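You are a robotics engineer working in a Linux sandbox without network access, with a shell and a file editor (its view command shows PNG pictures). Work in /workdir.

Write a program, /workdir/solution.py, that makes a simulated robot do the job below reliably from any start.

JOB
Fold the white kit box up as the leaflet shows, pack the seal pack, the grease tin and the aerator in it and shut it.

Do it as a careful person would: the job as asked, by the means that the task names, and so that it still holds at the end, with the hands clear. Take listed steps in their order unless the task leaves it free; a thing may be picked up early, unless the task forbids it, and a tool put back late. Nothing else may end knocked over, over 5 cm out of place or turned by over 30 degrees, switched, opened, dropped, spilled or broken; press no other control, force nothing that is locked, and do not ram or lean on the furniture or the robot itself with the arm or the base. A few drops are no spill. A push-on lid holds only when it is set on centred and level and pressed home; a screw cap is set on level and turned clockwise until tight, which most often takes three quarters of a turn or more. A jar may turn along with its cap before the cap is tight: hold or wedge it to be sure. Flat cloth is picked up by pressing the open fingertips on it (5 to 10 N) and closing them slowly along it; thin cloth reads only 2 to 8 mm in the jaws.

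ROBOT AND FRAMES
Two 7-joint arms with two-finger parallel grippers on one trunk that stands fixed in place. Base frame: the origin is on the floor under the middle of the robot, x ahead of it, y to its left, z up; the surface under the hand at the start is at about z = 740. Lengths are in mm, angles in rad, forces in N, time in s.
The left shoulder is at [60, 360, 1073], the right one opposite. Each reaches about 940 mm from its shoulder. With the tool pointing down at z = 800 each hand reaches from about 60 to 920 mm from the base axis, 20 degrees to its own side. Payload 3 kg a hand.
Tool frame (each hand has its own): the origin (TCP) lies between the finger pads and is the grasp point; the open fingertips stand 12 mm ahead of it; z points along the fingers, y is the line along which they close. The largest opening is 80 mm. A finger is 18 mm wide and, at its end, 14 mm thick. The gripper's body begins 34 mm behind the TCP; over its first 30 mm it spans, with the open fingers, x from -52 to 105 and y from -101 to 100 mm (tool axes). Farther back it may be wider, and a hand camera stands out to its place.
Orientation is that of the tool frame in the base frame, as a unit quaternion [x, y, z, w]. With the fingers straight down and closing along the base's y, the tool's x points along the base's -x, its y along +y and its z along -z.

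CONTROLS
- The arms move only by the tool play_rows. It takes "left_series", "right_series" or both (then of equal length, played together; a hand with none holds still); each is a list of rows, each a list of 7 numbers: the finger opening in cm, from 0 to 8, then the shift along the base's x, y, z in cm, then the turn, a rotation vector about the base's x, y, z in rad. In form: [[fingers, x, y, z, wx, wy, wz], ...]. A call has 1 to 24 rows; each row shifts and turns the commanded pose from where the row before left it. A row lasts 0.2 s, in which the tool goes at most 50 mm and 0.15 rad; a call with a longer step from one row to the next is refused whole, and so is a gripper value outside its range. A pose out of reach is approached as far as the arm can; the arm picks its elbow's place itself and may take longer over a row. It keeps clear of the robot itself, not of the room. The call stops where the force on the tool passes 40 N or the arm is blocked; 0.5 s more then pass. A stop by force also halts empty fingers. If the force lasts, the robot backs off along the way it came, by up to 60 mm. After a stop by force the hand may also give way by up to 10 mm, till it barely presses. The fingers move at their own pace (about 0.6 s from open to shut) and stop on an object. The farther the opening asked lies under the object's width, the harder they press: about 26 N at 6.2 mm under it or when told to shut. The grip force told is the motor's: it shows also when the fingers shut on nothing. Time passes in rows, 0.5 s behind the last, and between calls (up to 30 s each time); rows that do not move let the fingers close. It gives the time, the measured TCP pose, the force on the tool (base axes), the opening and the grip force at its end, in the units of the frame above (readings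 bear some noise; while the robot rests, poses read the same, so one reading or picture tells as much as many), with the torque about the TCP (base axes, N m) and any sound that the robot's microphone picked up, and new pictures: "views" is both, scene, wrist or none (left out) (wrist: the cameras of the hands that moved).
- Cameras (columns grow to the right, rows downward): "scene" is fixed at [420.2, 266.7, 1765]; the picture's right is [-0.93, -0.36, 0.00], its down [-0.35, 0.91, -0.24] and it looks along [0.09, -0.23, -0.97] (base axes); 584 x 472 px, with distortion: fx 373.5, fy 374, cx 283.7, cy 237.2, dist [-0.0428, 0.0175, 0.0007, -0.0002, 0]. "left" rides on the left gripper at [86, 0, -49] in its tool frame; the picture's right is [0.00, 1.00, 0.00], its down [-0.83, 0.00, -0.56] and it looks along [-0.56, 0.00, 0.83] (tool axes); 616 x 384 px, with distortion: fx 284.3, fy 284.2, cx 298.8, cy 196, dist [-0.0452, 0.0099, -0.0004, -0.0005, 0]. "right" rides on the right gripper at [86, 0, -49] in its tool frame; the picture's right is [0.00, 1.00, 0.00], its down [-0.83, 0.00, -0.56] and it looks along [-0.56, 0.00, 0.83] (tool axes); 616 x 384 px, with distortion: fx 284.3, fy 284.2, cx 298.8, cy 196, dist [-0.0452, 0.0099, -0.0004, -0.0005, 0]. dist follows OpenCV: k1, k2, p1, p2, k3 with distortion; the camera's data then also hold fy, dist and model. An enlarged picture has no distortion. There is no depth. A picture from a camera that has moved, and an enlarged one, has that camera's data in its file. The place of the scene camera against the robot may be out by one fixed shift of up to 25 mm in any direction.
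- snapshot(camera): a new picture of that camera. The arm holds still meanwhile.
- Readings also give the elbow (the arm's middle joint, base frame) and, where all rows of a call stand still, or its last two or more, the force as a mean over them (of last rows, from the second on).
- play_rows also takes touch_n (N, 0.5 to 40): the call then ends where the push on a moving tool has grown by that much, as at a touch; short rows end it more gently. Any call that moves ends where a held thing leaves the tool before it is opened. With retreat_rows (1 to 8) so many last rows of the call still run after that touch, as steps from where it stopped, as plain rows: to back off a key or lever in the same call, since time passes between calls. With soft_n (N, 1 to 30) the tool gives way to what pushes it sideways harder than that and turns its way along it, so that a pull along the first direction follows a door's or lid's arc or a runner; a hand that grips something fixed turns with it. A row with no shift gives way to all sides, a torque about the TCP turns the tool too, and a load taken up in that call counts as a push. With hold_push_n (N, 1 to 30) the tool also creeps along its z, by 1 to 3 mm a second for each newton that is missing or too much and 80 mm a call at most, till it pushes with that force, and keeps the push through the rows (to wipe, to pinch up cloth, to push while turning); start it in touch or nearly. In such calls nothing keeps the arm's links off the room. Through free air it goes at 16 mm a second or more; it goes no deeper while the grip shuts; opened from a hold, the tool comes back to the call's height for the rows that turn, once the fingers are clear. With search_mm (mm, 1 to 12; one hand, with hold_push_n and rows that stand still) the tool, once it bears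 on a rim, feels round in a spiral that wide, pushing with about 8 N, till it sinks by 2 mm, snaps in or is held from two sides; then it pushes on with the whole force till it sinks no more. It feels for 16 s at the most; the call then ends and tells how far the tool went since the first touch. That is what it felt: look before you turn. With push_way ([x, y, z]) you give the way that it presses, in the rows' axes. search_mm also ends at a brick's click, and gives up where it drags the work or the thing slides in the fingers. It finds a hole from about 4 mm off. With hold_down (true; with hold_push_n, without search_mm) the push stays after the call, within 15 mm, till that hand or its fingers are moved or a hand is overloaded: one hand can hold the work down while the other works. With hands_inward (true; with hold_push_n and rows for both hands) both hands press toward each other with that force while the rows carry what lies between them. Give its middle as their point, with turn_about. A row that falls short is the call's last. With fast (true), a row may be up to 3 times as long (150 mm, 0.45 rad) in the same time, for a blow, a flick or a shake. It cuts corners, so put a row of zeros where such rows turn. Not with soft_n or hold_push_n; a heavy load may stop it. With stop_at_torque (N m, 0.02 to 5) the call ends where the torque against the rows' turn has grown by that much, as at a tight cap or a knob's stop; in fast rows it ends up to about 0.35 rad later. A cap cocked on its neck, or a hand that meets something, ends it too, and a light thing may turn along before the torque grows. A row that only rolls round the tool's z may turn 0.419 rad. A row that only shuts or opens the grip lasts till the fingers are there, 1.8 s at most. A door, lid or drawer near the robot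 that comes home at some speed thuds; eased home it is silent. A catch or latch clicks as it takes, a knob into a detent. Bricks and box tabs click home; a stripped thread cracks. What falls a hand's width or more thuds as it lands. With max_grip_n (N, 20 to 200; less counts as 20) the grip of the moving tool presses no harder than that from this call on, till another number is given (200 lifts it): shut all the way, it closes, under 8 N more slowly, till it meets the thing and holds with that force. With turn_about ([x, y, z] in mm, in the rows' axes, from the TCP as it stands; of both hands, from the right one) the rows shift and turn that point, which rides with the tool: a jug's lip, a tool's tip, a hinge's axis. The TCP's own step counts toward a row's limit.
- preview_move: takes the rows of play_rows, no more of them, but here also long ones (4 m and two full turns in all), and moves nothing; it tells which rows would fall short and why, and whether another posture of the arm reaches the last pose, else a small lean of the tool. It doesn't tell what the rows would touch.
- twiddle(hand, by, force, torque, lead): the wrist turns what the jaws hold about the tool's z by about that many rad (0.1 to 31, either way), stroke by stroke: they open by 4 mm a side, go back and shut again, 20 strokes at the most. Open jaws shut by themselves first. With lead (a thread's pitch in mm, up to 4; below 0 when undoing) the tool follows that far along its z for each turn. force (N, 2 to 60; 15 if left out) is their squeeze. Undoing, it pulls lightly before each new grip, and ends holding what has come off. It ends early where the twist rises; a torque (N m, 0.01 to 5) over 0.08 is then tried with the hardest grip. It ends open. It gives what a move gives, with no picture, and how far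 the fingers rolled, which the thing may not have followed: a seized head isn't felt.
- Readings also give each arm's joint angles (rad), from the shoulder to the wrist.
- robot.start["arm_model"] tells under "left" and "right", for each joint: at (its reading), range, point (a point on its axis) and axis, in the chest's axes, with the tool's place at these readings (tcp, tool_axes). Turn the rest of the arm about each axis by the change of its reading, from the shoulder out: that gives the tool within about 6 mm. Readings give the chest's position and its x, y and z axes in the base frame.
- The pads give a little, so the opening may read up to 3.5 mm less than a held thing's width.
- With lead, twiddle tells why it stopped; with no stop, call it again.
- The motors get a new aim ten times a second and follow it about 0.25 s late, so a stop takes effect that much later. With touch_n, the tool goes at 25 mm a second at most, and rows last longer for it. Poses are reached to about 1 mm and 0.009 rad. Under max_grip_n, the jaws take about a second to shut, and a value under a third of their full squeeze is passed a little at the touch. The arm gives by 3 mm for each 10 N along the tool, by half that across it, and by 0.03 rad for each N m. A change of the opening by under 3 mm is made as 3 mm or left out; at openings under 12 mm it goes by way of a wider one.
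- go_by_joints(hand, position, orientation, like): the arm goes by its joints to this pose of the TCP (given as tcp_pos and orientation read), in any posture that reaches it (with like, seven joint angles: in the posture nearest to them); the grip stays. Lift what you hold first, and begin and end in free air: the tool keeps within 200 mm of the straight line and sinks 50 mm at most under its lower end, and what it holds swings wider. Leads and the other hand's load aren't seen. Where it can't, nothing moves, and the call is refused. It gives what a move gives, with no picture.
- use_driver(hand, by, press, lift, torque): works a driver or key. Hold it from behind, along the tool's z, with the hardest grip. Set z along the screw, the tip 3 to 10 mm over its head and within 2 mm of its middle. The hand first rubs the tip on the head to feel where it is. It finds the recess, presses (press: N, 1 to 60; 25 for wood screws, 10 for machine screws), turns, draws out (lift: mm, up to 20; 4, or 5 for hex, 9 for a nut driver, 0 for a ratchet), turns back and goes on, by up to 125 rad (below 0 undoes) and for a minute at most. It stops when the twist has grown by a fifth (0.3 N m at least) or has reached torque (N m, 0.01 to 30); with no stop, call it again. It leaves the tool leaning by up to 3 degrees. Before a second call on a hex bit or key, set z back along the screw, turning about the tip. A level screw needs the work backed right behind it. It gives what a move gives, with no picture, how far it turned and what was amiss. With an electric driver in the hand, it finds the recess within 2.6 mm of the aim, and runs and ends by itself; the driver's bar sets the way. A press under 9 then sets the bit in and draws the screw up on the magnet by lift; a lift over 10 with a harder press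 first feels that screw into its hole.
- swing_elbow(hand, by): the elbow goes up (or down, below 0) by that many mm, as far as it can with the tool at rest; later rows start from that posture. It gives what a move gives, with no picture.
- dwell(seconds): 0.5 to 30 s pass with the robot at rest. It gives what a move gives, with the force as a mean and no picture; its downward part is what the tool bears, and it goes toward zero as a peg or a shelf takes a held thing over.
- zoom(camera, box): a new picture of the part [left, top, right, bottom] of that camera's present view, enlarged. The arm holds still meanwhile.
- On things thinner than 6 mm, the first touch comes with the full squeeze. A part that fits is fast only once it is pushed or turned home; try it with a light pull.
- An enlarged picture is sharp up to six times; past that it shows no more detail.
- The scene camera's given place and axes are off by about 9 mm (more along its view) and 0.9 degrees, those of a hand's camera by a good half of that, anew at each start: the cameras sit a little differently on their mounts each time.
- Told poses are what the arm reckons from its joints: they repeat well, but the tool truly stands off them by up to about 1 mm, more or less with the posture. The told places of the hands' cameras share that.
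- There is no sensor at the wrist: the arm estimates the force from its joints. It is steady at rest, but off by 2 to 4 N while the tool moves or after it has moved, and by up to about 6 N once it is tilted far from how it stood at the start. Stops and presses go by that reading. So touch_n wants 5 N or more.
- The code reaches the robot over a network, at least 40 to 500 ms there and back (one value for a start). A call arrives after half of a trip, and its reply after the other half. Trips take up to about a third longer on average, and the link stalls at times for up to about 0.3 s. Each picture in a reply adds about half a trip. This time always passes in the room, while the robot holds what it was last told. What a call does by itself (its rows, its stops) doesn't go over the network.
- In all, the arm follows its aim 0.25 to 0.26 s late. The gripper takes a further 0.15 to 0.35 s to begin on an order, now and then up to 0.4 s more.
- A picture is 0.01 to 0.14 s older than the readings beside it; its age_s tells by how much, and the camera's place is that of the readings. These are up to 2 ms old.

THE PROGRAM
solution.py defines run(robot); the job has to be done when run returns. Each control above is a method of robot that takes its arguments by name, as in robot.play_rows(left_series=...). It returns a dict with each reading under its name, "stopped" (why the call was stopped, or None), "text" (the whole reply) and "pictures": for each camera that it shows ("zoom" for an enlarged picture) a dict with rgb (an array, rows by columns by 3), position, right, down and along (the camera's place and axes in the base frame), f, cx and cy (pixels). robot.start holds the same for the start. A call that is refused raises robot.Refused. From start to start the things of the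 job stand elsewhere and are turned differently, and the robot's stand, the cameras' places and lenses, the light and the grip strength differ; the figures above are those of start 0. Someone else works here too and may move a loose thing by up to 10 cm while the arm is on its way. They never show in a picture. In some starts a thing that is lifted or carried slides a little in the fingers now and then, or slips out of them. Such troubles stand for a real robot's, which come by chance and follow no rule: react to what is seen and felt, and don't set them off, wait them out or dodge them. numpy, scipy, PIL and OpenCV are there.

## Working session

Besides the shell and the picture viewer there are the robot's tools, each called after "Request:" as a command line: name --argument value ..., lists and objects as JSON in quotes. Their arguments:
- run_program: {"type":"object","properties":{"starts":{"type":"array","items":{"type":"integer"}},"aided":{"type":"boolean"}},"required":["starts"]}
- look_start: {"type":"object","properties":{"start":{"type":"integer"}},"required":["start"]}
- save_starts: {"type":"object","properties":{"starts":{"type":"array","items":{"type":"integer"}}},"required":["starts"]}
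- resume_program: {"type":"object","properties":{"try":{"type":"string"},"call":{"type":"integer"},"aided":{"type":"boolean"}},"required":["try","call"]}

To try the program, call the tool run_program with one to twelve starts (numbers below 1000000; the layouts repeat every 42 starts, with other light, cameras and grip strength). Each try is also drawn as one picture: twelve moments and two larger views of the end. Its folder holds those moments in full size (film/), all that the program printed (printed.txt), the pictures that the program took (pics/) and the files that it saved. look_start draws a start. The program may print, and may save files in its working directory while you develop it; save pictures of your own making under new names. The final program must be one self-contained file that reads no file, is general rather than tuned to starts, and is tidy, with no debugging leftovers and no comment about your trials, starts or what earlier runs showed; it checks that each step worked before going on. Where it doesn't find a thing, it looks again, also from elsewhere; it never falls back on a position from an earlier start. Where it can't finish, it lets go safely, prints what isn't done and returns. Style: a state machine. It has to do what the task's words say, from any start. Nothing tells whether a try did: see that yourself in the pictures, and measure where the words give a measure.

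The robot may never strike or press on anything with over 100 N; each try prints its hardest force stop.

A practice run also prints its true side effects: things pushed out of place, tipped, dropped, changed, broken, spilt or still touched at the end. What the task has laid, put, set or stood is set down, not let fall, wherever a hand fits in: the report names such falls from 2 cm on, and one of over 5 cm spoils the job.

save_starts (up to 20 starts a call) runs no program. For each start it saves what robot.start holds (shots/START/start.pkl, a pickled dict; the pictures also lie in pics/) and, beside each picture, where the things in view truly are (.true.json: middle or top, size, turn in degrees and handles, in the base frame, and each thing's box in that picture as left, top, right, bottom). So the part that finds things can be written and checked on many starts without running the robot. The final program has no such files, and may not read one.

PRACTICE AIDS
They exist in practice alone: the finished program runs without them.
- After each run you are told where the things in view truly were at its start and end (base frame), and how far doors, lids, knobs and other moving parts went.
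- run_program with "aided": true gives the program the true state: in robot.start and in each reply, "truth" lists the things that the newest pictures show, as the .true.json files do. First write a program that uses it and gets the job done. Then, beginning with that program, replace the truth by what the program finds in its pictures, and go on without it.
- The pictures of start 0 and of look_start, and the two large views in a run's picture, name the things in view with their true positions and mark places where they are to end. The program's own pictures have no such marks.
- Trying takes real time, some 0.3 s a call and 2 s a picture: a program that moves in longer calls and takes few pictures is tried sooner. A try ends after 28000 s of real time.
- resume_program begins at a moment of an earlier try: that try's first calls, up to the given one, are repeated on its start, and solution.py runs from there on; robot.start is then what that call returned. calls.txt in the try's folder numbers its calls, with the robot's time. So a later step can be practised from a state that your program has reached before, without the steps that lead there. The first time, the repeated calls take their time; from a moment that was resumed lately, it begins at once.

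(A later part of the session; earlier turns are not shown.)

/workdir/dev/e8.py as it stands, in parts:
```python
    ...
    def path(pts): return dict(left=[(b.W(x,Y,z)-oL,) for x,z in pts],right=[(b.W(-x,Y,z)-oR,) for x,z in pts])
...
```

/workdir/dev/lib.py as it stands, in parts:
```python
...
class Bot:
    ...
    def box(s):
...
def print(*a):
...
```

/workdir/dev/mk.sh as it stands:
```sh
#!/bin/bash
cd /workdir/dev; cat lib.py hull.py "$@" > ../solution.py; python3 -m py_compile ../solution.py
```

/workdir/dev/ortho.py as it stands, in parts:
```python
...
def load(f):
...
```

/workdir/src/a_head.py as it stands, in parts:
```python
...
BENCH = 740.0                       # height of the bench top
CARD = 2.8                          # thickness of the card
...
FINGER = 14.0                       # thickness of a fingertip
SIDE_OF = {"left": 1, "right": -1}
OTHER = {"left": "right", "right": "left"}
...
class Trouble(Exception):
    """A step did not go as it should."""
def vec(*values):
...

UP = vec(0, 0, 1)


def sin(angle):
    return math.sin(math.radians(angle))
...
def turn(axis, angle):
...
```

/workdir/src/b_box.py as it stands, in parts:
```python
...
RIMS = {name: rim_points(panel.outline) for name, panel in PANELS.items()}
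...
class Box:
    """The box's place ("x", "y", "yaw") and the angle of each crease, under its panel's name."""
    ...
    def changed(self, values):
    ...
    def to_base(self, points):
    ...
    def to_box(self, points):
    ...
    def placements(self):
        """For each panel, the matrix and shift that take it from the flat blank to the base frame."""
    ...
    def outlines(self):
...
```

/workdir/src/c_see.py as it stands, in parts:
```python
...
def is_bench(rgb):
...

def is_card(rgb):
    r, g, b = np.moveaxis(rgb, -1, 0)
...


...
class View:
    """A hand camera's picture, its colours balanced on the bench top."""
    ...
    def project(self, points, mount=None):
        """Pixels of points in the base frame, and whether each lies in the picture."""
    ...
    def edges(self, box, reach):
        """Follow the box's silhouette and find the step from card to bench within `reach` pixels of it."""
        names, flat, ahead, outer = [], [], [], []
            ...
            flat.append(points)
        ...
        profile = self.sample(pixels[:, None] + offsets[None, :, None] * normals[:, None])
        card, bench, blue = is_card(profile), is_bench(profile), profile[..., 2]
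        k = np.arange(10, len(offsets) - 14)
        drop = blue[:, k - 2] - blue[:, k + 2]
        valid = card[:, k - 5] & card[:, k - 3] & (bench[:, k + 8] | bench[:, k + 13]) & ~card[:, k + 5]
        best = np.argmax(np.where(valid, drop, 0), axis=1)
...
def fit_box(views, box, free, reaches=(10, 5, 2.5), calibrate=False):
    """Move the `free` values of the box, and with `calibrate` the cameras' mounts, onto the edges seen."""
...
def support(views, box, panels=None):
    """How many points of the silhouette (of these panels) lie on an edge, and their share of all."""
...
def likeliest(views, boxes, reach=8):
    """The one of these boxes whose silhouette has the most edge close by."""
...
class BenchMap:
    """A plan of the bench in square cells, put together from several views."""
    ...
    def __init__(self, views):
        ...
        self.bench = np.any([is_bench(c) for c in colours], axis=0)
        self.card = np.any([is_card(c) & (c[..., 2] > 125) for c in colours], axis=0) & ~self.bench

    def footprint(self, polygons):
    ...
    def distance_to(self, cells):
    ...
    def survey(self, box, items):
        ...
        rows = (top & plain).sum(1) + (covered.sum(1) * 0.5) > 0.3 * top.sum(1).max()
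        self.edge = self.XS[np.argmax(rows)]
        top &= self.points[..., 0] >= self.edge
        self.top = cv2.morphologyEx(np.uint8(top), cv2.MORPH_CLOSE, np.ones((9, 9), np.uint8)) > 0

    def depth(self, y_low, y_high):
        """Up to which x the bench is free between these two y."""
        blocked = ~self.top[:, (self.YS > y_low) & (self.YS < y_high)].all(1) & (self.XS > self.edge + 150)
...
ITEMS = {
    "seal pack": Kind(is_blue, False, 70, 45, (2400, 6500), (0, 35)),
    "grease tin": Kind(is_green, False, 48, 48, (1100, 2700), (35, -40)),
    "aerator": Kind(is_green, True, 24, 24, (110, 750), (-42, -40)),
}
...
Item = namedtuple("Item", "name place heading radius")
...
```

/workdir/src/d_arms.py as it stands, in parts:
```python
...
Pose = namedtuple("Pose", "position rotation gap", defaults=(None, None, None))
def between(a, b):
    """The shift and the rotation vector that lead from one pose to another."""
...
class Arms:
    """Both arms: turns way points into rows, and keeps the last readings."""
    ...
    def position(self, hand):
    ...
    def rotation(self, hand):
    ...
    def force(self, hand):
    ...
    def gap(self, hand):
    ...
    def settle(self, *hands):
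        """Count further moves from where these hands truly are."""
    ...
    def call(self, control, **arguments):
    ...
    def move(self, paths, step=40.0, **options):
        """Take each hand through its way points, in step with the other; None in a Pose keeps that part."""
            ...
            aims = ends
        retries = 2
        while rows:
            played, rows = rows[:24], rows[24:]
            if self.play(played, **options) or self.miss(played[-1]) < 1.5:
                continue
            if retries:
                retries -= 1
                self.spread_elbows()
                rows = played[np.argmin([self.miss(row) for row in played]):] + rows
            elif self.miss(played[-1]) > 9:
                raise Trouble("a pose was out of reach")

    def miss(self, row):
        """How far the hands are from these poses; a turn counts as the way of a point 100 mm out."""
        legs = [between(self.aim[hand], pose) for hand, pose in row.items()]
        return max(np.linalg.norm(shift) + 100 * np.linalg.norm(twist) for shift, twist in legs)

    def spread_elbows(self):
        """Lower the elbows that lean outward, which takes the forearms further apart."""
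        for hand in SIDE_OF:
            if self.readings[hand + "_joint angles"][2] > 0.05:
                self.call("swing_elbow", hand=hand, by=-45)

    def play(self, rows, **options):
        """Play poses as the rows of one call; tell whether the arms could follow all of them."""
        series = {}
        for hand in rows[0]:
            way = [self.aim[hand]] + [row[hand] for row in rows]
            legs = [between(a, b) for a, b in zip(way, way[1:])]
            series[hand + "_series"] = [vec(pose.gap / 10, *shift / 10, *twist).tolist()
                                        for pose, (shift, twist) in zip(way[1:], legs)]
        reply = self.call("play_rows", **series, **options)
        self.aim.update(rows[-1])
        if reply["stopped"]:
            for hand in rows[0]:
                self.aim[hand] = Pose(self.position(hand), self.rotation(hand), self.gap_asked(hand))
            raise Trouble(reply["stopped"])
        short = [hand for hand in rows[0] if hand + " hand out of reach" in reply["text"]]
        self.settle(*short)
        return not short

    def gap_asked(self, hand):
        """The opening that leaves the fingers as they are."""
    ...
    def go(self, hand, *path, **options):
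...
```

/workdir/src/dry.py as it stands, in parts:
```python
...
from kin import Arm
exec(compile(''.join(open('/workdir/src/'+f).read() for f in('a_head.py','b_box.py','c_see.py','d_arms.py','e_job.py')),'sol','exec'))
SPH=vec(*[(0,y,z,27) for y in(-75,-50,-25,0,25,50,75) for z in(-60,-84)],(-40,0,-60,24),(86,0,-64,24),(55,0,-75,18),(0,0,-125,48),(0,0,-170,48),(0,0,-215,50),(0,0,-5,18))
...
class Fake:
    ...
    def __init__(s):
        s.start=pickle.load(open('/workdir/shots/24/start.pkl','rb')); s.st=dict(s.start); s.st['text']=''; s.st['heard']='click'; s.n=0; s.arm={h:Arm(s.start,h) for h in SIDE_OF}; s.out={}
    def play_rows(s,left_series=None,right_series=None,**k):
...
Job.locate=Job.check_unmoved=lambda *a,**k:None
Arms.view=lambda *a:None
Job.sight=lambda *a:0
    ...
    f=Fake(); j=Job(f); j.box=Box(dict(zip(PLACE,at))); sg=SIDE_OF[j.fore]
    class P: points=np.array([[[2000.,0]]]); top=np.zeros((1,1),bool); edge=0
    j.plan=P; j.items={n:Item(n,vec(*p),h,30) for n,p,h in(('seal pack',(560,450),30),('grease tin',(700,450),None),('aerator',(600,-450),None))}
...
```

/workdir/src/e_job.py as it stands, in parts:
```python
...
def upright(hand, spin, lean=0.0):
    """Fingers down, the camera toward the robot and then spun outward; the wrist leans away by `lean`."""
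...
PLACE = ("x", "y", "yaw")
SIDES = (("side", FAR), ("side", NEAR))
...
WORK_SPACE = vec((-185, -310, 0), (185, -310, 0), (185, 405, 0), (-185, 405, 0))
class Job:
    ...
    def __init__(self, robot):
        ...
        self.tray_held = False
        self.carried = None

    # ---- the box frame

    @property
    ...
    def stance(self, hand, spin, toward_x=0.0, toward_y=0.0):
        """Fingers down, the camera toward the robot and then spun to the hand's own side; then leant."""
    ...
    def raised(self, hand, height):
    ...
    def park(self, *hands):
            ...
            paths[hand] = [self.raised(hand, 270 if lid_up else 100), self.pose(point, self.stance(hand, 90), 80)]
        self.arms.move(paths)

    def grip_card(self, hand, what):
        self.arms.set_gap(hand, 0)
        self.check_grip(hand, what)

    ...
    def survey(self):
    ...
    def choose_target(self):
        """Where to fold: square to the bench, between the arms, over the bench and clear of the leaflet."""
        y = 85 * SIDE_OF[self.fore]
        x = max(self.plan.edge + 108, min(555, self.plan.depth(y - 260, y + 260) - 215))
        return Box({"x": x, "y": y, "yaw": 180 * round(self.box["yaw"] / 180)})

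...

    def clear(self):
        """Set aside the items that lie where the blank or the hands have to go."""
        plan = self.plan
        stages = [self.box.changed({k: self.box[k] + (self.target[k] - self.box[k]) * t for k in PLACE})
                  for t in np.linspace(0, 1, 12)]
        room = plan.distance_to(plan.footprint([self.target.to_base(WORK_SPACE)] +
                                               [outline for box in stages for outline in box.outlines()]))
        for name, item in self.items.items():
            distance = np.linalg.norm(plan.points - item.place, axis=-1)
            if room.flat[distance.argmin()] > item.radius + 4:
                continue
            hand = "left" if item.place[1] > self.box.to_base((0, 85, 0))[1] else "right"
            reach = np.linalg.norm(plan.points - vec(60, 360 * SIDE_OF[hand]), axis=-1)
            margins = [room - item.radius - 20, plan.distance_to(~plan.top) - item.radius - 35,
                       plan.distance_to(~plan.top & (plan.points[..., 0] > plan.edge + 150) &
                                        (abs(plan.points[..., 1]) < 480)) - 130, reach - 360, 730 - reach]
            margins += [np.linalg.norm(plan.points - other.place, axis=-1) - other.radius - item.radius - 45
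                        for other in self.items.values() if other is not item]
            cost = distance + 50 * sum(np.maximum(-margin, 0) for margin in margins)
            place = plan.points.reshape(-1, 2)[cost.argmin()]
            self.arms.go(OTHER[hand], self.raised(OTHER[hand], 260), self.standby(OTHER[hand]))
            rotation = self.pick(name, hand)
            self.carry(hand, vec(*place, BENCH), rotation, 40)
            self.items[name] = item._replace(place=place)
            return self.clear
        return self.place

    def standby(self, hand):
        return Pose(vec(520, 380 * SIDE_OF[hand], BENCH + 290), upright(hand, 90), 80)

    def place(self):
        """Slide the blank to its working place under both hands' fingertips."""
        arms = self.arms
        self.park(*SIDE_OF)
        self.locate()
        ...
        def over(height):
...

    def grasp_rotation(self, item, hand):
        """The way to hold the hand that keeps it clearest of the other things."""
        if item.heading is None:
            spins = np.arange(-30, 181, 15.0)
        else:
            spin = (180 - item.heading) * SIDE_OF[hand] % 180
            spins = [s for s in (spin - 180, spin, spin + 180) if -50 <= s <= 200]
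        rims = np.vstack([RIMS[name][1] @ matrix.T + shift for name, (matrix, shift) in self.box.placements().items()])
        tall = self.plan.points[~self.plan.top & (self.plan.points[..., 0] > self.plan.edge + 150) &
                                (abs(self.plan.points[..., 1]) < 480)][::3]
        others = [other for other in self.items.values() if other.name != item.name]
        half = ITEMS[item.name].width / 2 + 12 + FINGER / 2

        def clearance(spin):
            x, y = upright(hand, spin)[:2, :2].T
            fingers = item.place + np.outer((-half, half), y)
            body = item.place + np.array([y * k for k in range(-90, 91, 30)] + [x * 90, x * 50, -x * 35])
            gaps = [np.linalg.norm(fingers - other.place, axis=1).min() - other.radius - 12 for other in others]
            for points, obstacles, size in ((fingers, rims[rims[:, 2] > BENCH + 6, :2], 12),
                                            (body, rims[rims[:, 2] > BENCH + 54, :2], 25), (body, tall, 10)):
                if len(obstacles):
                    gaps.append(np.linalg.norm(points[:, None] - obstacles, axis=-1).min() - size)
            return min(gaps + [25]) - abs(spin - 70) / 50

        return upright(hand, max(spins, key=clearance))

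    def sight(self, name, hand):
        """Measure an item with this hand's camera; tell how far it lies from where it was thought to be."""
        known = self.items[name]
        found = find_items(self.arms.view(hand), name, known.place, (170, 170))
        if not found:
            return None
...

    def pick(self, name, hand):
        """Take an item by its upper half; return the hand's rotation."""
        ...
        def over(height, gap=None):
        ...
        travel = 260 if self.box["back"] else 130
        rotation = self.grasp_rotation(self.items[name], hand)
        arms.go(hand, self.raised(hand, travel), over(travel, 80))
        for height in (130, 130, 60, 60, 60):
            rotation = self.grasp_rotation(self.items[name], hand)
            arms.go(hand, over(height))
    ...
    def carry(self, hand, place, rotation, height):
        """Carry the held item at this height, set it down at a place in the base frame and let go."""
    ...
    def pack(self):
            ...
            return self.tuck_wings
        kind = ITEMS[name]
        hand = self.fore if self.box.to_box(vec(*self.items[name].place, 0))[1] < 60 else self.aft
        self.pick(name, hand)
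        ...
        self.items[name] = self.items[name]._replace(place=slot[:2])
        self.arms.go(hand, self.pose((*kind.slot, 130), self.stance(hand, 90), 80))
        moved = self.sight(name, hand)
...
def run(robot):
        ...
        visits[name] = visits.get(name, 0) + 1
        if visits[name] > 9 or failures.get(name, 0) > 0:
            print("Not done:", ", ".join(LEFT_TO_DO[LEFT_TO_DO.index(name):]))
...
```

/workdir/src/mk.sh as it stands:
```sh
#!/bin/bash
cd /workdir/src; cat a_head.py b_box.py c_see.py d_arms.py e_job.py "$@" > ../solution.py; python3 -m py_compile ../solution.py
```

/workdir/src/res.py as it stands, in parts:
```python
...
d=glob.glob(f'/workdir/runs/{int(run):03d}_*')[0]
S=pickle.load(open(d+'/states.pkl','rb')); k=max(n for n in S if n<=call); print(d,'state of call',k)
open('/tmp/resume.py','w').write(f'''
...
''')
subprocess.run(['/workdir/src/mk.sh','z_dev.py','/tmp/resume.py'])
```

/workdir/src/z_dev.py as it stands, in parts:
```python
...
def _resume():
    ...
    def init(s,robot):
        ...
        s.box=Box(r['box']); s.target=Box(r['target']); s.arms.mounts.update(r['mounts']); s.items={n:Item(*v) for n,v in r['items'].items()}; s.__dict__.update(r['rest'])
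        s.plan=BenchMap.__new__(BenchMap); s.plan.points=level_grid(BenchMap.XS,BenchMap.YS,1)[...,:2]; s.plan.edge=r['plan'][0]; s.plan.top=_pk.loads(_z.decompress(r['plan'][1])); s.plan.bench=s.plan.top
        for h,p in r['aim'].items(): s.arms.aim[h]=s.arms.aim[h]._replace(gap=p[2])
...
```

Request:
resume_program --try "066_start5" --call 103

```text
start 5: the program ran to its end; ended at 179 s after 0 calls; force stops 0; side effects: kit box lid is still touched; picture: runs/067_start5/film.png
truly, at the start (base frame, mm): white kit box middle [707.0, 248.0, 741.0], turned 156.0 degrees; seal pack middle [592.0, 487.0, 750.0], turned 100.0 degrees; white kit box inside top [706.0, 247.0, 743.0], turned 156.0 degrees; grease tin middle [681.0, 508.0, 750.0], turned -30.0 degrees; aerator middle [820.0, -92.0, 749.0], turned 62.0 degrees; white kit box lid middle [609.0, 33.0, 741.0], turned to 0.0 degrees (shut 90.0, open 0.0); white kit box left lid wing middle [704.0, -14.0, 741.0], turned to 0.0 degrees (shut 90.0, open 0.0); white kit box lid flap middle [564.0, -68.0, 741.0], turned to 0.0 degrees (shut 90.0, open 0.0); white kit box back wall middle [657.0, 138.0, 741.0], turned to -0.0 degrees (shut 90.0, open 0.0); white kit box right lid wing middle [512.0, 73.0, 741.0], turned to 0.0 degrees (shut 90.0, open 0.0); white kit box left back ear middle [762.0, 91.0, 741.0], turned to 0.0 degrees (shut 90.0, open 0.0); white kit box right back ear middle [552.0, 186.0, 741.0], turned to 0.0 degrees (shut 90.0, open 0.0); white kit box right front ear middle [652.0, 407.0, 741.0], turned to -0.0 degrees (shut 90.0, open 0.0); white kit box right side middle [601.0, 296.0, 741.0], turned to 0.0 degrees (shut 90.0, open 0.0); white kit box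 left side middle [812.0, 200.0, 741.0], turned to 0.0 degrees (shut 90.0, open 0.0); white kit box front wall middle [757.0, 358.0, 741.0], turned to -0.0 degrees (shut 90.0, open 0.0)
truly, at the end (base frame, mm): white kit box middle [623.0, 84.0, 742.0], turned 179.0 degrees; seal pack middle [592.0, 487.0, 750.0], turned 100.0 degrees; white kit box inside top [623.0, 83.0, 743.0], turned 179.0 degrees; grease tin middle [681.0, 508.0, 750.0], turned -30.0 degrees; aerator middle [789.0, -349.0, 749.0], turned 60.0 degrees; white kit box right back ear middle [505.0, -34.0, 742.0], turned to 0.0 degrees (shut 90.0, open 0.0); white kit box back wall middle [621.0, -36.0, 742.0], turned to -0.1 degrees (shut 90.0, open 0.0); white kit box lid middle [619.0, -152.0, 741.0], turned to 0.1 degrees (shut 90.0, open 0.0); white kit box right side middle [507.0, 86.0, 742.0], turned to 0.0 degrees (shut 90.0, open 0.0); white kit box left back ear middle [716.0, -38.0, 765.0], turned to -1.0 degrees (shut 90.0, open 0.0); white kit box left lid wing middle [724.0, -157.0, 742.0], turned to 0.1 degrees (shut 90.0, open 0.0); white kit box right lid wing middle [513.0, -153.0, 741.0], turned to 0.0 degrees (shut 90.0, open 0.0); white kit box left side middle [717.0, 83.0, 766.0], turned to 82.6 degrees (shut 90.0, open 0.0); white kit box right front ear middle [510.0, 209.0, 742.0], turned to 0.0 degrees (shut 90.0, open 0.0); white kit box front wall middle [625.0, 205.0, 742.0], turned to 0.1 degrees (shut 90.0, open 0.0); white kit box wall top middle [625.0, 232.0, 742.0], turned to 0.0 degrees (shut 90.0, open 0.0)
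truly, parts that move: white kit box lid turns from 90 (shut) to 0 (open) degrees: 0 at the start, 0 to 3.6 on the way, 0.1 at the end; white kit box left lid wing turns from 90 (shut) to 0 (open) degrees: 0 at the start, 0 to 0.1 on the way, 0.1 at the end; white kit box lid flap turns from 90 (shut) to 0 (open) degrees: 0 at the start, 0 to 0 on the way, 0 at the end; white kit box back wall turns from 90 (shut) to 0 (open) degrees: -0 at the start, -1.1 to -0 on the way, -0.1 at the end; white kit box right lid wing turns from 90 (shut) to 0 (open) degrees: 0 at the start, 0 to 0 on the way, 0 at the end; white kit box left back ear turns from 90 (shut) to 0 (open) degrees: 0 at the start, -8.1 to 0 on the way, -1 at the end; white kit box right back ear turns from 90 (shut) to 0 (open) degrees: 0 at the start, 0 to 0 on the way, 0 at the end; white kit box right front ear turns from 90 (shut) to 0 (open) degrees: -0 at the start, -0 to -0 on the way, 0 at the end
clock: 178.8
left_tcp_pos: [518.9, 7.5, 757.5]
left_orientation: [0.706, 0.691, -0.094, 0.127]
left_contact_force: [-0.1, 1.7, -0.7]
left_torque: [-0.13, 0.11, 0.15]
left_finger_gap: 80.0
left_finger_force: 0.1
left_joint angles: [-1.241, -1.723, 1.766, 2.108, 2.119, 1.517, -1.847]
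left_elbow: [36.1, 41.0, 1009.0]
right_tcp_pos: [621.0, -80.3, 757.8]
right_orientation: [-0.684, 0.699, 0.144, 0.15]
right_contact_force: [3.2, 1.2, 28.6]
right_torque: [-0.03, 0.61, 0.34]
right_finger_gap: 79.9
right_finger_force: 0.0
right_joint angles: [-0.058, 0.798, 0.482, 1.983, 0.211, 0.3, -1.477]
right_elbow: [339.1, -338.0, 1242.2]
left joints allow a turn about the tool's z of: [1.745, 0.0]
chest position: [-0.5, 0.1, 1072.8]
chest axes: [[1.0, 0.0, 0.0005], [0.0, 1.0, -0.0001], [-0.0005, 0.0001, 1.0]]
```

```bash
cd /workdir && python3 - <<'E'
import cv2,numpy as np
d='runs/066_start5/pics/'
ims=[cv2.imread(d+f) for f in('155_left.png','156_right.png','002_left.png','003_right.png')]
cv2.imwrite('m0.png',np.vstack([np.hstack(ims[:2]),np.hstack(ims[2:])]))
E
```

```text
(no output)
```

View /workdir/m0.png

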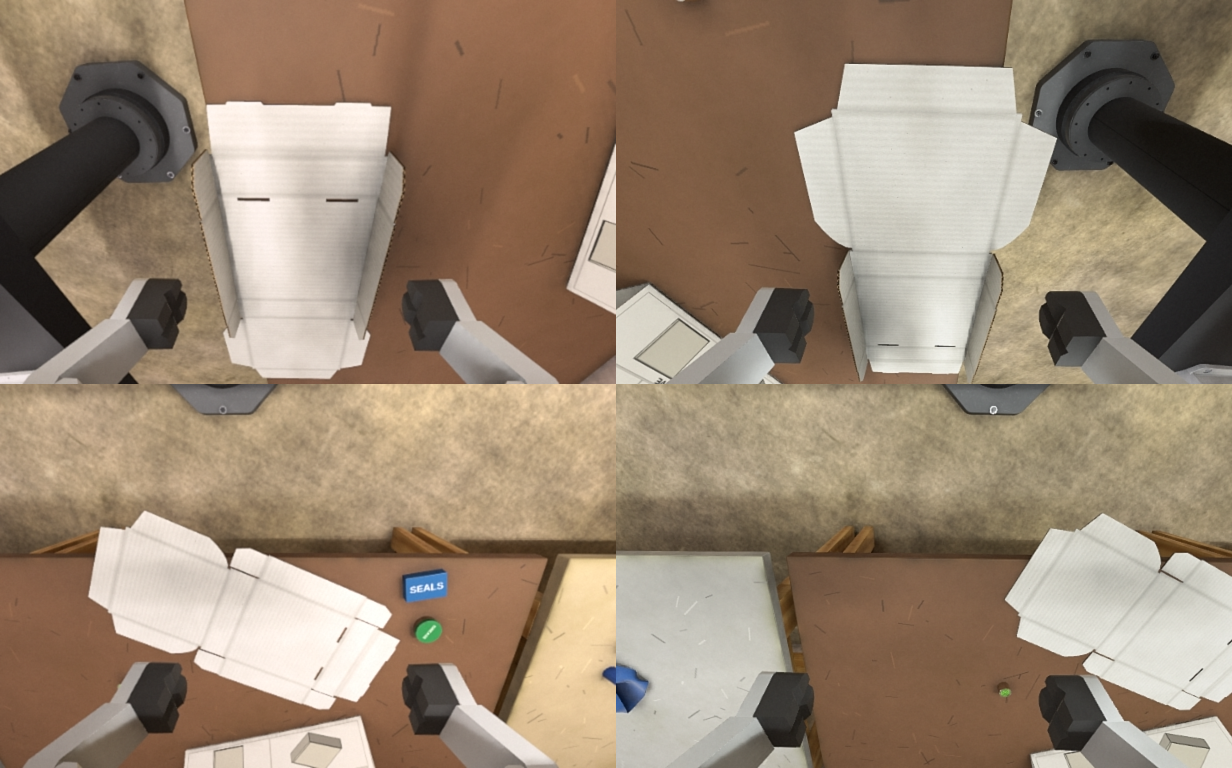

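```bash
cd /workdir && python3 - <<'E'
import json,glob,numpy as np,cv2
rows=[]
for s in range(42):
    T={}
    for f in glob.glob(f'shots/{s}/pics/*.true.json'):
        j=json.load(open(f)); j=j if isinstance(j,list) else j.get('things',j)
        for t in j: T[t['name']]=t
    o=[]
    for n in('seal pack','grease tin','aerator'):
        if n in T:
            c=np.array(T[n]['centre'][:2]); d=[np.linalg.norm(c-(60,y)) for y in(360,-360)]
            if min(d)>740 or min(d)<380: o.append(f"{n[:4]} {c[0]:.0f},{c[1]:.0f} d={min(d):.0f}")
        else: o.append(n[:4]+'?')
    if o: rows.append(f"{s}: "+'; '.join(o))
print(' | '.join(rows))
ims=[cv2.resize(cv2.imread(f'shots/{s}/pics/000_right.png'),None,fx=.28,fy=.28,interpolation=cv2.INTER_AREA) for s in range(42)]
cv2.imwrite('m0.png',np.vstack([np.hstack(ims[i:i+7]) for i in range(0,42,7)]))
E
```

```text
4: aera 401,-197 d=378 | 5: aera 820,-92 d=806 | 12: seal 421,340 d=362 | 19: aera 845,-351 d=785 | 22: grea 866,419 d=808 | 24: grea 816,340 d=756 | 25: seal 417,246 d=375 | 27: grea 866,223 d=818 | 34: grea 822,236 d=772
```

View /workdir/m0.png

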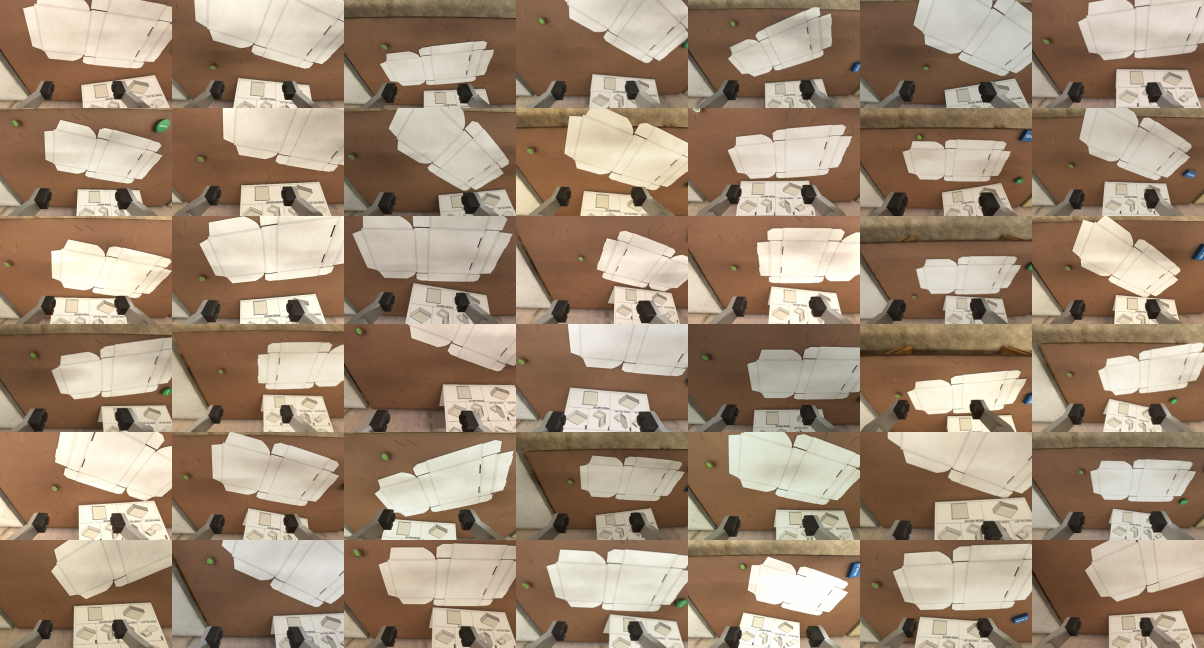

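```bash
cd /workdir/src && python3 - <<'E'
p='d_arms.py'; s=open(p).read()
old=s[s.index('        retries = 2\n'):s.index('    def gap_asked')]
new='''        retries = 2
        while rows:
            played, rows = rows[:24], rows[24:]
            if self.play(played, **options) or self.miss(played[-1]) < 1.5:
                continue
            if retries:
                retries -= 1
                if "meet the other arm" in self.readings["text"]:
                    self.spread_elbows()
                rows = played[np.argmin([self.miss(row) for row in played]):] + rows
            elif self.miss(played[-1]) > 9:
                raise Trouble("a pose was out of reach")

    def play(self, rows, **options):
        """Play poses as the rows of one call; tell whether the arms followed all of them."""
        hands, series = list(rows[0]), {}
        for hand in hands:
            way = [self.aim[hand]] + [row[hand] for row in rows]
            legs = [between(a, b) for a, b in zip(way, way[1:])]
            series[hand + "_series"] = [vec(pose.gap / 10, *shift / 10, *twist).tolist()
                                        for pose, (shift, twist) in zip(way[1:], legs)]
        reply = self.call("play_rows", **series, **options)
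        self.aim.update(rows[-1])
        if reply["stopped"]:
            self.settle(*hands)
            if "left the tool" in reply["stopped"] and all(self.aim[hand].gap > 0 for hand in hands):
                return False
            for hand in hands:
                gripping = self.readings[hand + "_finger_force"] > 5
                self.aim[hand] = self.aim[hand]._replace(gap=0.0 if gripping else np.clip(self.gap(hand), 0, 80))
            raise Trouble(reply["stopped"])
        short = [hand for hand in hands if hand + " hand out of reach" in reply["text"] or
                 np.linalg.norm(self.position(hand) - self.aim[hand].position) > 6 > np.linalg.norm(self.force(hand))]
        self.settle(*short)
        return not short

    def miss(self, row):
        """How far the hands are from these poses; a turn counts as the way of a point 100 mm out."""
        legs = [between(self.aim[hand], pose) for hand, pose in row.items()]
        return max(np.linalg.norm(shift) + 100 * np.linalg.norm(twist) for shift, twist in legs)

    def joints(self, hand):
        return np.array(self.readings[hand + "_joint angles"], float)

    def spread_elbows(self):
        """Lower the elbows that lean outward, which takes the forearms further apart."""
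        for hand in SIDE_OF:
            _, pitch, roll = self.joints(hand)[:3]
            if pitch > 0.2 and 0.05 < roll < 1:
                self.call("swing_elbow", hand=hand, by=-45)

    def straighten(self, hand):
        """In free air, bring an elbow that has wandered back to leaning a little outward."""
        joints = self.joints(hand)
        if not 0 < joints[2] < 0.7:
            self.call("go_by_joints", hand=hand, position=self.position(hand).tolist(),
                      orientation=Rotation.from_matrix(self.rotation(hand)).as_quat().tolist(),
                      like=[-0.15, 0.1, 0.35, 2.3, 0, 0.8, joints[6]])
            self.settle(hand)

'''
s=s.replace(old,new)
old=s[s.index('    def gap_asked'):s.index('    def go(')]
s=s.replace(old,'')
open(p,'w').write(s)

p='c_see.py'; s=open(p).read()
s=s.replace('''def is_card(rgb):''','''def is_floor(rgb):
    r, g, b = np.moveaxis(rgb, -1, 0)
    return (g >= 0.8 * r) & (g < 1.02 * r) & (b > 0.45 * r) & (b < 0.78 * r) & (r > 45)


def is_card(rgb):''')
s=s.replace('''        card, bench, blue = is_card(profile), is_bench(profile), profile[..., 2]''','''        card, ground, blue = is_card(profile), is_bench(profile) | is_floor(profile), profile[..., 2]''')
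s=s.replace('''        valid = card[:, k - 5] & card[:, k - 3] & (bench[:, k + 8] | bench[:, k + 13]) & ~card[:, k + 5]''','''        card &= ~ground | (blue > 1.5 * blue[:, -1:])
        valid = card[:, k - 5] & card[:, k - 3] & (ground[:, k + 8] | ground[:, k + 13]) & ~card[:, k + 5]''')
s=s.replace("find the step from card to bench within","find the step from card to ground within")
s=s.replace('''        self.card = np.any(''','''        self.floor = np.any([is_floor(c) for c in colours], axis=0)
        self.card = np.any(''')
s=s.replace('''        self.edge = self.XS[np.argmax(rows)]
''','''        rows &= (top & self.floor).sum(1) < 0.3 * top.sum(1)
        self.edge = self.XS[np.argmax(rows)]
''')
open(p,'w').write(s)
E
cat > /workdir/dev/off.py <<'E'
import sys,json,glob,numpy as np,cv2,os,pickle
exec(compile(''.join(open('/workdir/src/'+f).read() for f in('a_head.py','b_box.py','c_see.py','d_arms.py','e_job.py')),'sol','exec'))
np.set_printoptions(precision=1,suppress=True,linewidth=200)
def pic(f):
    j=json.load(open(f[:-4]+'.json')); j['rgb']=cv2.imread(f)[...,::-1]; return j
def pics(run): return [f for f in sorted(glob.glob(glob.glob(f'/workdir/runs/{run}*')[0]+'/pics/*.png')) if '/000_' not in f]
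def view(f,m): return View('left' if 'left' in os.path.basename(f) else 'right',pic(f),m)
def state(run,n=None):
    S=pickle.load(open(glob.glob(f'/workdir/runs/{run}*')[0]+'/states.pkl','rb')); ks=sorted(S)
    return S[ks[1] if n is None else max(k for k in ks if k<=n)]
def draw(v,box):
    im=np.clip(v.rgb,0,255).astype(np.uint8)[...,::-1].copy()
    for o in box.outlines():
        al=np.linspace(o,np.roll(o,-1,0),4,endpoint=False,axis=1).reshape(-1,3); cv2.polylines(im,[np.int32(np.clip(v.project(al)[0],-3000,3000)*16)],True,(255,120,0),1,cv2.LINE_AA,4)
    for p in v.edges(box,2.5).pixels: cv2.circle(im,tuple(np.int32(np.round(p))),1,(0,0,255),-1)
    return im
E
cat /workdir/runs/066_start5/pics/002_left.json | head -c 600; cd /workdir && python3 - <<'E'
exec(open('dev/off.py').read())
ims=[]
for run in('066_start5','066_start0','066_start17','066_start31','064_start24'):
    st=state(run); V=[view(f,st['mounts']) for f in pics(run)[:8]]; box=Box(st['box'])
    m=BenchMap(V); m.survey(box,[Item(*v) for v in st['items'].values()]); print(run,m.edge,st['plan'][0],m.depth(-180,340),support(V,box))
    im=np.dstack([m.top*120,m.floor*200,m.bench*200]).astype(np.uint8); im[int((m.edge-200)/4),::4]=255; ims.append(im)
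cv2.imwrite('m0.png',np.vstack([np.hstack(ims[:3]),np.hstack(ims[2:])]))
st=state('066_start5',124); V=[view(f,st['mounts']) for f in pics('066_start5') if '/155_' in f or '/156_' in f]
b=likeliest(V,[Box(st['box']).changed(dict(zip(SIDES,a))) for a in itertools.product((0,25,55,82),repeat=2)]); b=fit_box(V,b,PLACE+SIDES); print(b.values,support(V,b))
E
```

```text
{"position": [395.3, 270.5, 1196.9], "right": [-0.0009, 1.0, 0.0001], "down": [0.9253, 0.0008, 0.3793], "along": [0.3793, 0.0005, -0.9253], "f": 284.3, "cx": 298.8, "cy": 196.0, "fy": 284.2, "dist": [-0.0452, 0.0099, -0.0004, -0.0005, 0], "model": "radial", "age_s": 0.028}066_start5 552.0 516.0 932.0 (np.int64(1459), np.float64(0.9605003291639236))
066_start0 504.0 464.0 908.0 (np.int64(1536), np.float64(0.9469790382244143))
066_start17 420.0 396.0 804.0 (np.int64(1547), np.float64(0.9531731361675909))
066_start31 548.0 460.0 952.0 (np.int64(1530), np.float64(0.940959409594096))
064_start24 692.0 440.0 844.0 (np.int64(1592), np.float64(0.9660194174757282))
{'x': np.float64(625.2249420365081), 'y': np.float64(82.78768341405608), 'yaw': np.float64(177.65166156501937), ('side', 1): np.float64(82.37653249306571), ('side', -1): np.float64(83.46412069972267)} (np.int64(384), np.float64(0.8767123287671232))
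```

View /workdir/m0.png

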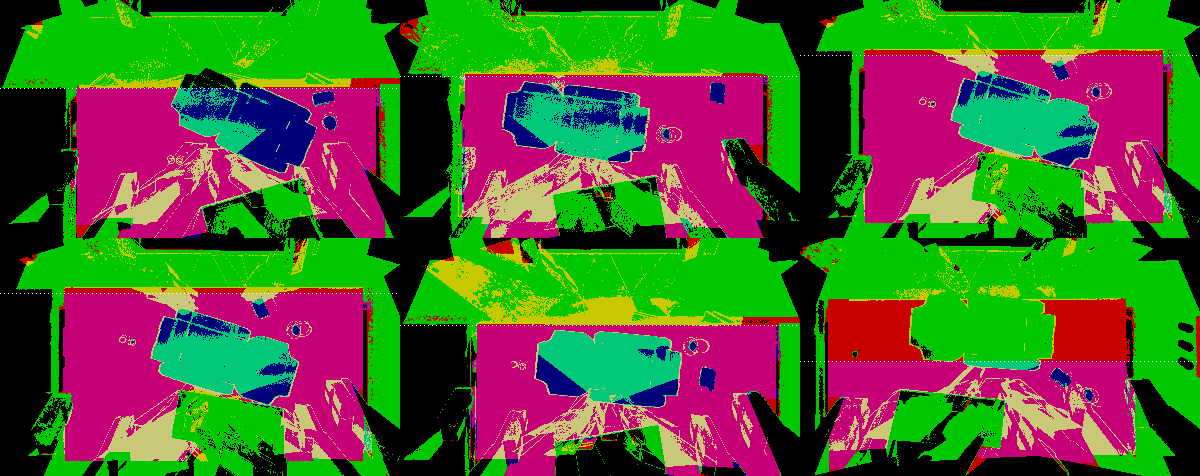

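```bash
cd /workdir/src && python3 - <<'E'
p='c_see.py'; s=open(p).read()
s=s.replace("rows &= (top & self.floor).sum(1) < 0.3 * top.sum(1)","rows &= (top & ~covered & self.floor).sum(1) < 0.4 * (top & ~covered).sum(1)")
open(p,'w').write(s)

p='e_job.py'; s=open(p).read()
s=s.replace('''        y = 85 * SIDE_OF[self.fore]
        x = max(self.plan.edge + 108, min(555, self.plan.depth(y - 260, y + 260) - 215))
''','''        y, edge = 85 * SIDE_OF[self.fore], self.plan.edge
        x = max(edge + 70, min(edge + 108, 590), min(555, self.plan.depth(y - 260, y + 260) - 215))
''')
s=s.replace('''        self.arms.move(paths)

    def grip_card''','''        self.arms.move(paths)
        for hand in hands:
            self.arms.straighten(hand)

    def grip_card''')
old=s[s.index('    def clear(self):'):s.index('    def standby')]
new='''    def clear(self):
        """Set aside the items that lie where the blank or the hands have to go."""
        for name, item in self.items.items():
            cell = np.linalg.norm(self.plan.points - item.place, axis=-1).argmin()
            if self.room().flat[cell] < item.radius + 4:
                self.set_aside(name)
                return self.clear
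        return self.place

    def room(self):
        """For each cell of the plan, how far it is from the work place and from the blank's way there."""
        stages = [self.box.changed({k: self.box[k] + (self.target[k] - self.box[k]) * t for k in PLACE})
                  for t in np.linspace(0, 1, 12)]
        outlines = [self.target.to_base(WORK_SPACE)] + [outline for box in stages for outline in box.outlines()]
        return self.plan.distance_to(self.plan.footprint(outlines))

    def hand_for(self, item):
        return self.fore if self.box.to_box(vec(*item.place, 0))[1] < 70 else self.aft

    def set_aside(self, name):
        """Move an item to the nearest free place that is within easy reach."""
        plan, item = self.plan, self.items[name]
        hand = self.hand_for(item)
        reach = np.linalg.norm(plan.points - SHOULDER[hand], axis=-1)
        margins = [self.room() - item.radius - 20, plan.distance_to(~plan.top) - item.radius - 35,
                   plan.distance_to(plan.tall) - 130, reach - 400, 700 - reach]
        margins += [np.linalg.norm(plan.points - other.place, axis=-1) - other.radius - item.radius - 45
                    for other in self.items.values() if other is not item]
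        cost = np.linalg.norm(plan.points - item.place, axis=-1) + 50 * sum(np.maximum(-m, 0) for m in margins)
        place = plan.points.reshape(-1, 2)[cost.argmin()]
        self.arms.go(OTHER[hand], self.raised(OTHER[hand], 260), self.standby(OTHER[hand]))
        self.carry(hand, vec(*place, BENCH), self.pick(name, hand), 40)

'''
s=s.replace(old,new)
s=s.replace('''    def standby(self, hand):
        return Pose(vec(520, 380 * SIDE_OF[hand], BENCH + 290), upright(hand, 90), 80)''','''    def standby(self, hand):
        return Pose(vec(590, 400 * SIDE_OF[hand], BENCH + 285), upright(hand, 90), 80)''')
old=s[s.index('    def grasp_rotation'):s.index('    def sight(')]
new='''    def grasp_rotation(self, item, hand):
        """The way to hold the hand that reaches the item and keeps clearest of the other things."""
        if item.heading is None:
            spins = np.arange(-30, 181, 15.0)
        else:
            spin = (180 - item.heading) * SIDE_OF[hand] % 180
            spins = [s for s in (spin - 180, spin, spin + 180) if -50 <= s <= 200]
        rims = np.vstack([RIMS[name][1] @ matrix.T + shift for name, (matrix, shift) in self.box.placements().items()])
        tall = self.plan.points[self.plan.tall][::3]
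        others = [other for other in self.items.values() if other.name != item.name]
        half = ITEMS[item.name].width / 2 + 12 + FINGER / 2

        def rotation(spin, lean):
            return upright(hand, spin) @ turn(vec(0, 1, 0), lean)

        def merit(spin, lean):
            x, y, z = rotation(spin, lean)[:2].T
            fingers = item.place + np.outer((-half, half), y)
            body = item.place - 70 * z + np.array([y * k for k in range(-90, 91, 30)] + [x * 90, x * 50, -x * 35])
            gaps = [np.linalg.norm(fingers - other.place, axis=1).min() - other.radius - 12 for other in others]
            for points, obstacles, size in ((fingers, rims[rims[:, 2] > BENCH + 6, :2], 12), (body, tall, 10),
                                            (body, rims[rims[:, 2] > BENCH + 54, :2], 25),
                                            (item.place - [200 * z], rims[rims[:, 2] > BENCH + 120, :2], 65)):
                if len(obstacles):
                    gaps.append(np.linalg.norm(points[:, None] - obstacles, axis=-1).min() - size)
            overreach = max(0, np.linalg.norm(item.place - 300 * z - SHOULDER[hand]) - REACH)
            return min(gaps + [25]) - overreach - abs(spin - 70) / 50 - abs(lean) / 2

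        return rotation(*max(itertools.product(spins, (0, -10, 10, -20, 20, 30)), key=lambda way: merit(*way)))

'''
s=s.replace(old,new)
s=s.replace('''        self.carried = None
        arms.go(hand, over(90), step=25, max_grip_n=200)
''','''        self.carried = None
        self.items[name] = self.items[name]._replace(place=place[:2])
        arms.go(hand, over(90), step=25, max_grip_n=200)
''')
old=s[s.index('        kind = ITEMS[name]\n        hand = self.fore if'):s.index('        self.arms.go(hand, self.pose((*kind.slot, 130)')]
new='''        kind, hand = ITEMS[name], self.hand_for(self.items[name])
        if self.grasp_rotation(self.items[name], hand)[2, 2] > -0.999:
            self.set_aside(name)
            return self.pack
        self.pick(name, hand, lean=False)
        self.carry(hand, self.box.to_base((*kind.slot, CARD)), self.stance(hand, 90), 70 if hand == self.fore else 250)
'''
s=s.replace(old,new)
s=s.replace("    def pick(self, name, hand):","    def pick(self, name, hand, lean=True):")
s=s.replace('''        rotation = self.grasp_rotation(self.items[name], hand)
        arms.go(hand, over(34, width + 24), step=15)''','''        rotation = self.grasp_rotation(self.items[name], hand)
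        if not lean and rotation[2, 2] > -0.999:
            raise Trouble(f"the {name} cannot be taken from straight above")
        arms.go(hand, over(34, width + 24), step=15)''')
s=s.replace("failures.get(name, 0) > 0","failures.get(name, 0) > 2").replace("visits[name] > 9","visits[name] > 12")
open(p,'w').write(s)

p='a_head.py'; s=open(p).read()
s=s.replace('''UP = vec(0, 0, 1)
''','''UP = vec(0, 0, 1)
SHOULDER = {hand: vec(60, 360 * side) for hand, side in SIDE_OF.items()}
REACH = 770.0                       # from the shoulder, with the fingers straight down on the bench
''')
open(p,'w').write(s)
p='c_see.py'; s=open(p).read()
s=s.replace('''np.ones((9, 9), np.uint8)) > 0

    def depth''','''np.ones((9, 9), np.uint8)) > 0
        self.tall = ~self.top & (self.points[..., 0] > self.edge + 150) & (abs(self.points[..., 1]) < 480)

    def depth''')
open(p,'w').write(s)
p='z_dev.py'; s=open(p).read()
s=s.replace("s.plan.bench=s.plan.top","s.plan.bench=s.plan.top; s.plan.tall=~s.plan.top&(s.plan.points[...,0]>s.plan.edge+150)&(abs(s.plan.points[...,1])<480)")
open(p,'w').write(s)
p='dry.py'; s=open(p).read()
s=s.replace("top=np.zeros((1,1),bool); edge=0","top=np.zeros((1,1),bool); tall=top; edge=0").replace("Arms.view=lambda *a:None","Arms.view=Arms.straighten=lambda *a:None").replace("s.st['text']=''","s.st['text']=''; s.st['stopped']=None")
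open(p,'w').write(s)
E
./mk.sh z_dev.py; cd ..; python3 - <<'E'
exec(open('dev/off.py').read())
for run in('066_start5','066_start0','066_start17','066_start31','064_start24'):
    st=state(run); V=[view(f,st['mounts']) for f in pics(run)[:8]]; box=Box(st['box'])
    m=BenchMap(V); m.survey(box,[Item(*v) for v in st['items'].values()]); print(run,m.edge,st['plan'][0],m.depth(-180,340))
print(upright('left',0)@turn(vec(0,1,0),20)@vec(0,0,-1))
E
cd src; python3 dry.py 10 590,85,180 622,85,180
```

```text
066_start5 552.0 516.0 932.0
066_start0 500.0 464.0 908.0
066_start17 404.0 396.0 804.0
066_start31 548.0 460.0 952.0
064_start24 448.0 440.0 828.0
[0.3 0.  0.9]
(590.0, 85.0, 180.0) calls 215 twist_ear 10@:985(19,24); twist_wing r7 0.00
(622.0, 85.0, 180.0) calls 215 twist_wing r7 0.00
```

```bash
cd /workdir/src && sed -i 's/return min(gaps + \[25\]) - overreach - abs(spin - 70) \/ 50 - abs(lean) \/ 2/return min(gaps + [8 if lean else 25]) - overreach - abs(spin - 70) \/ 50 - abs(lean) \/ 5/' e_job.py && ./mk.sh z_dev.py
```

```text
(no output)
```

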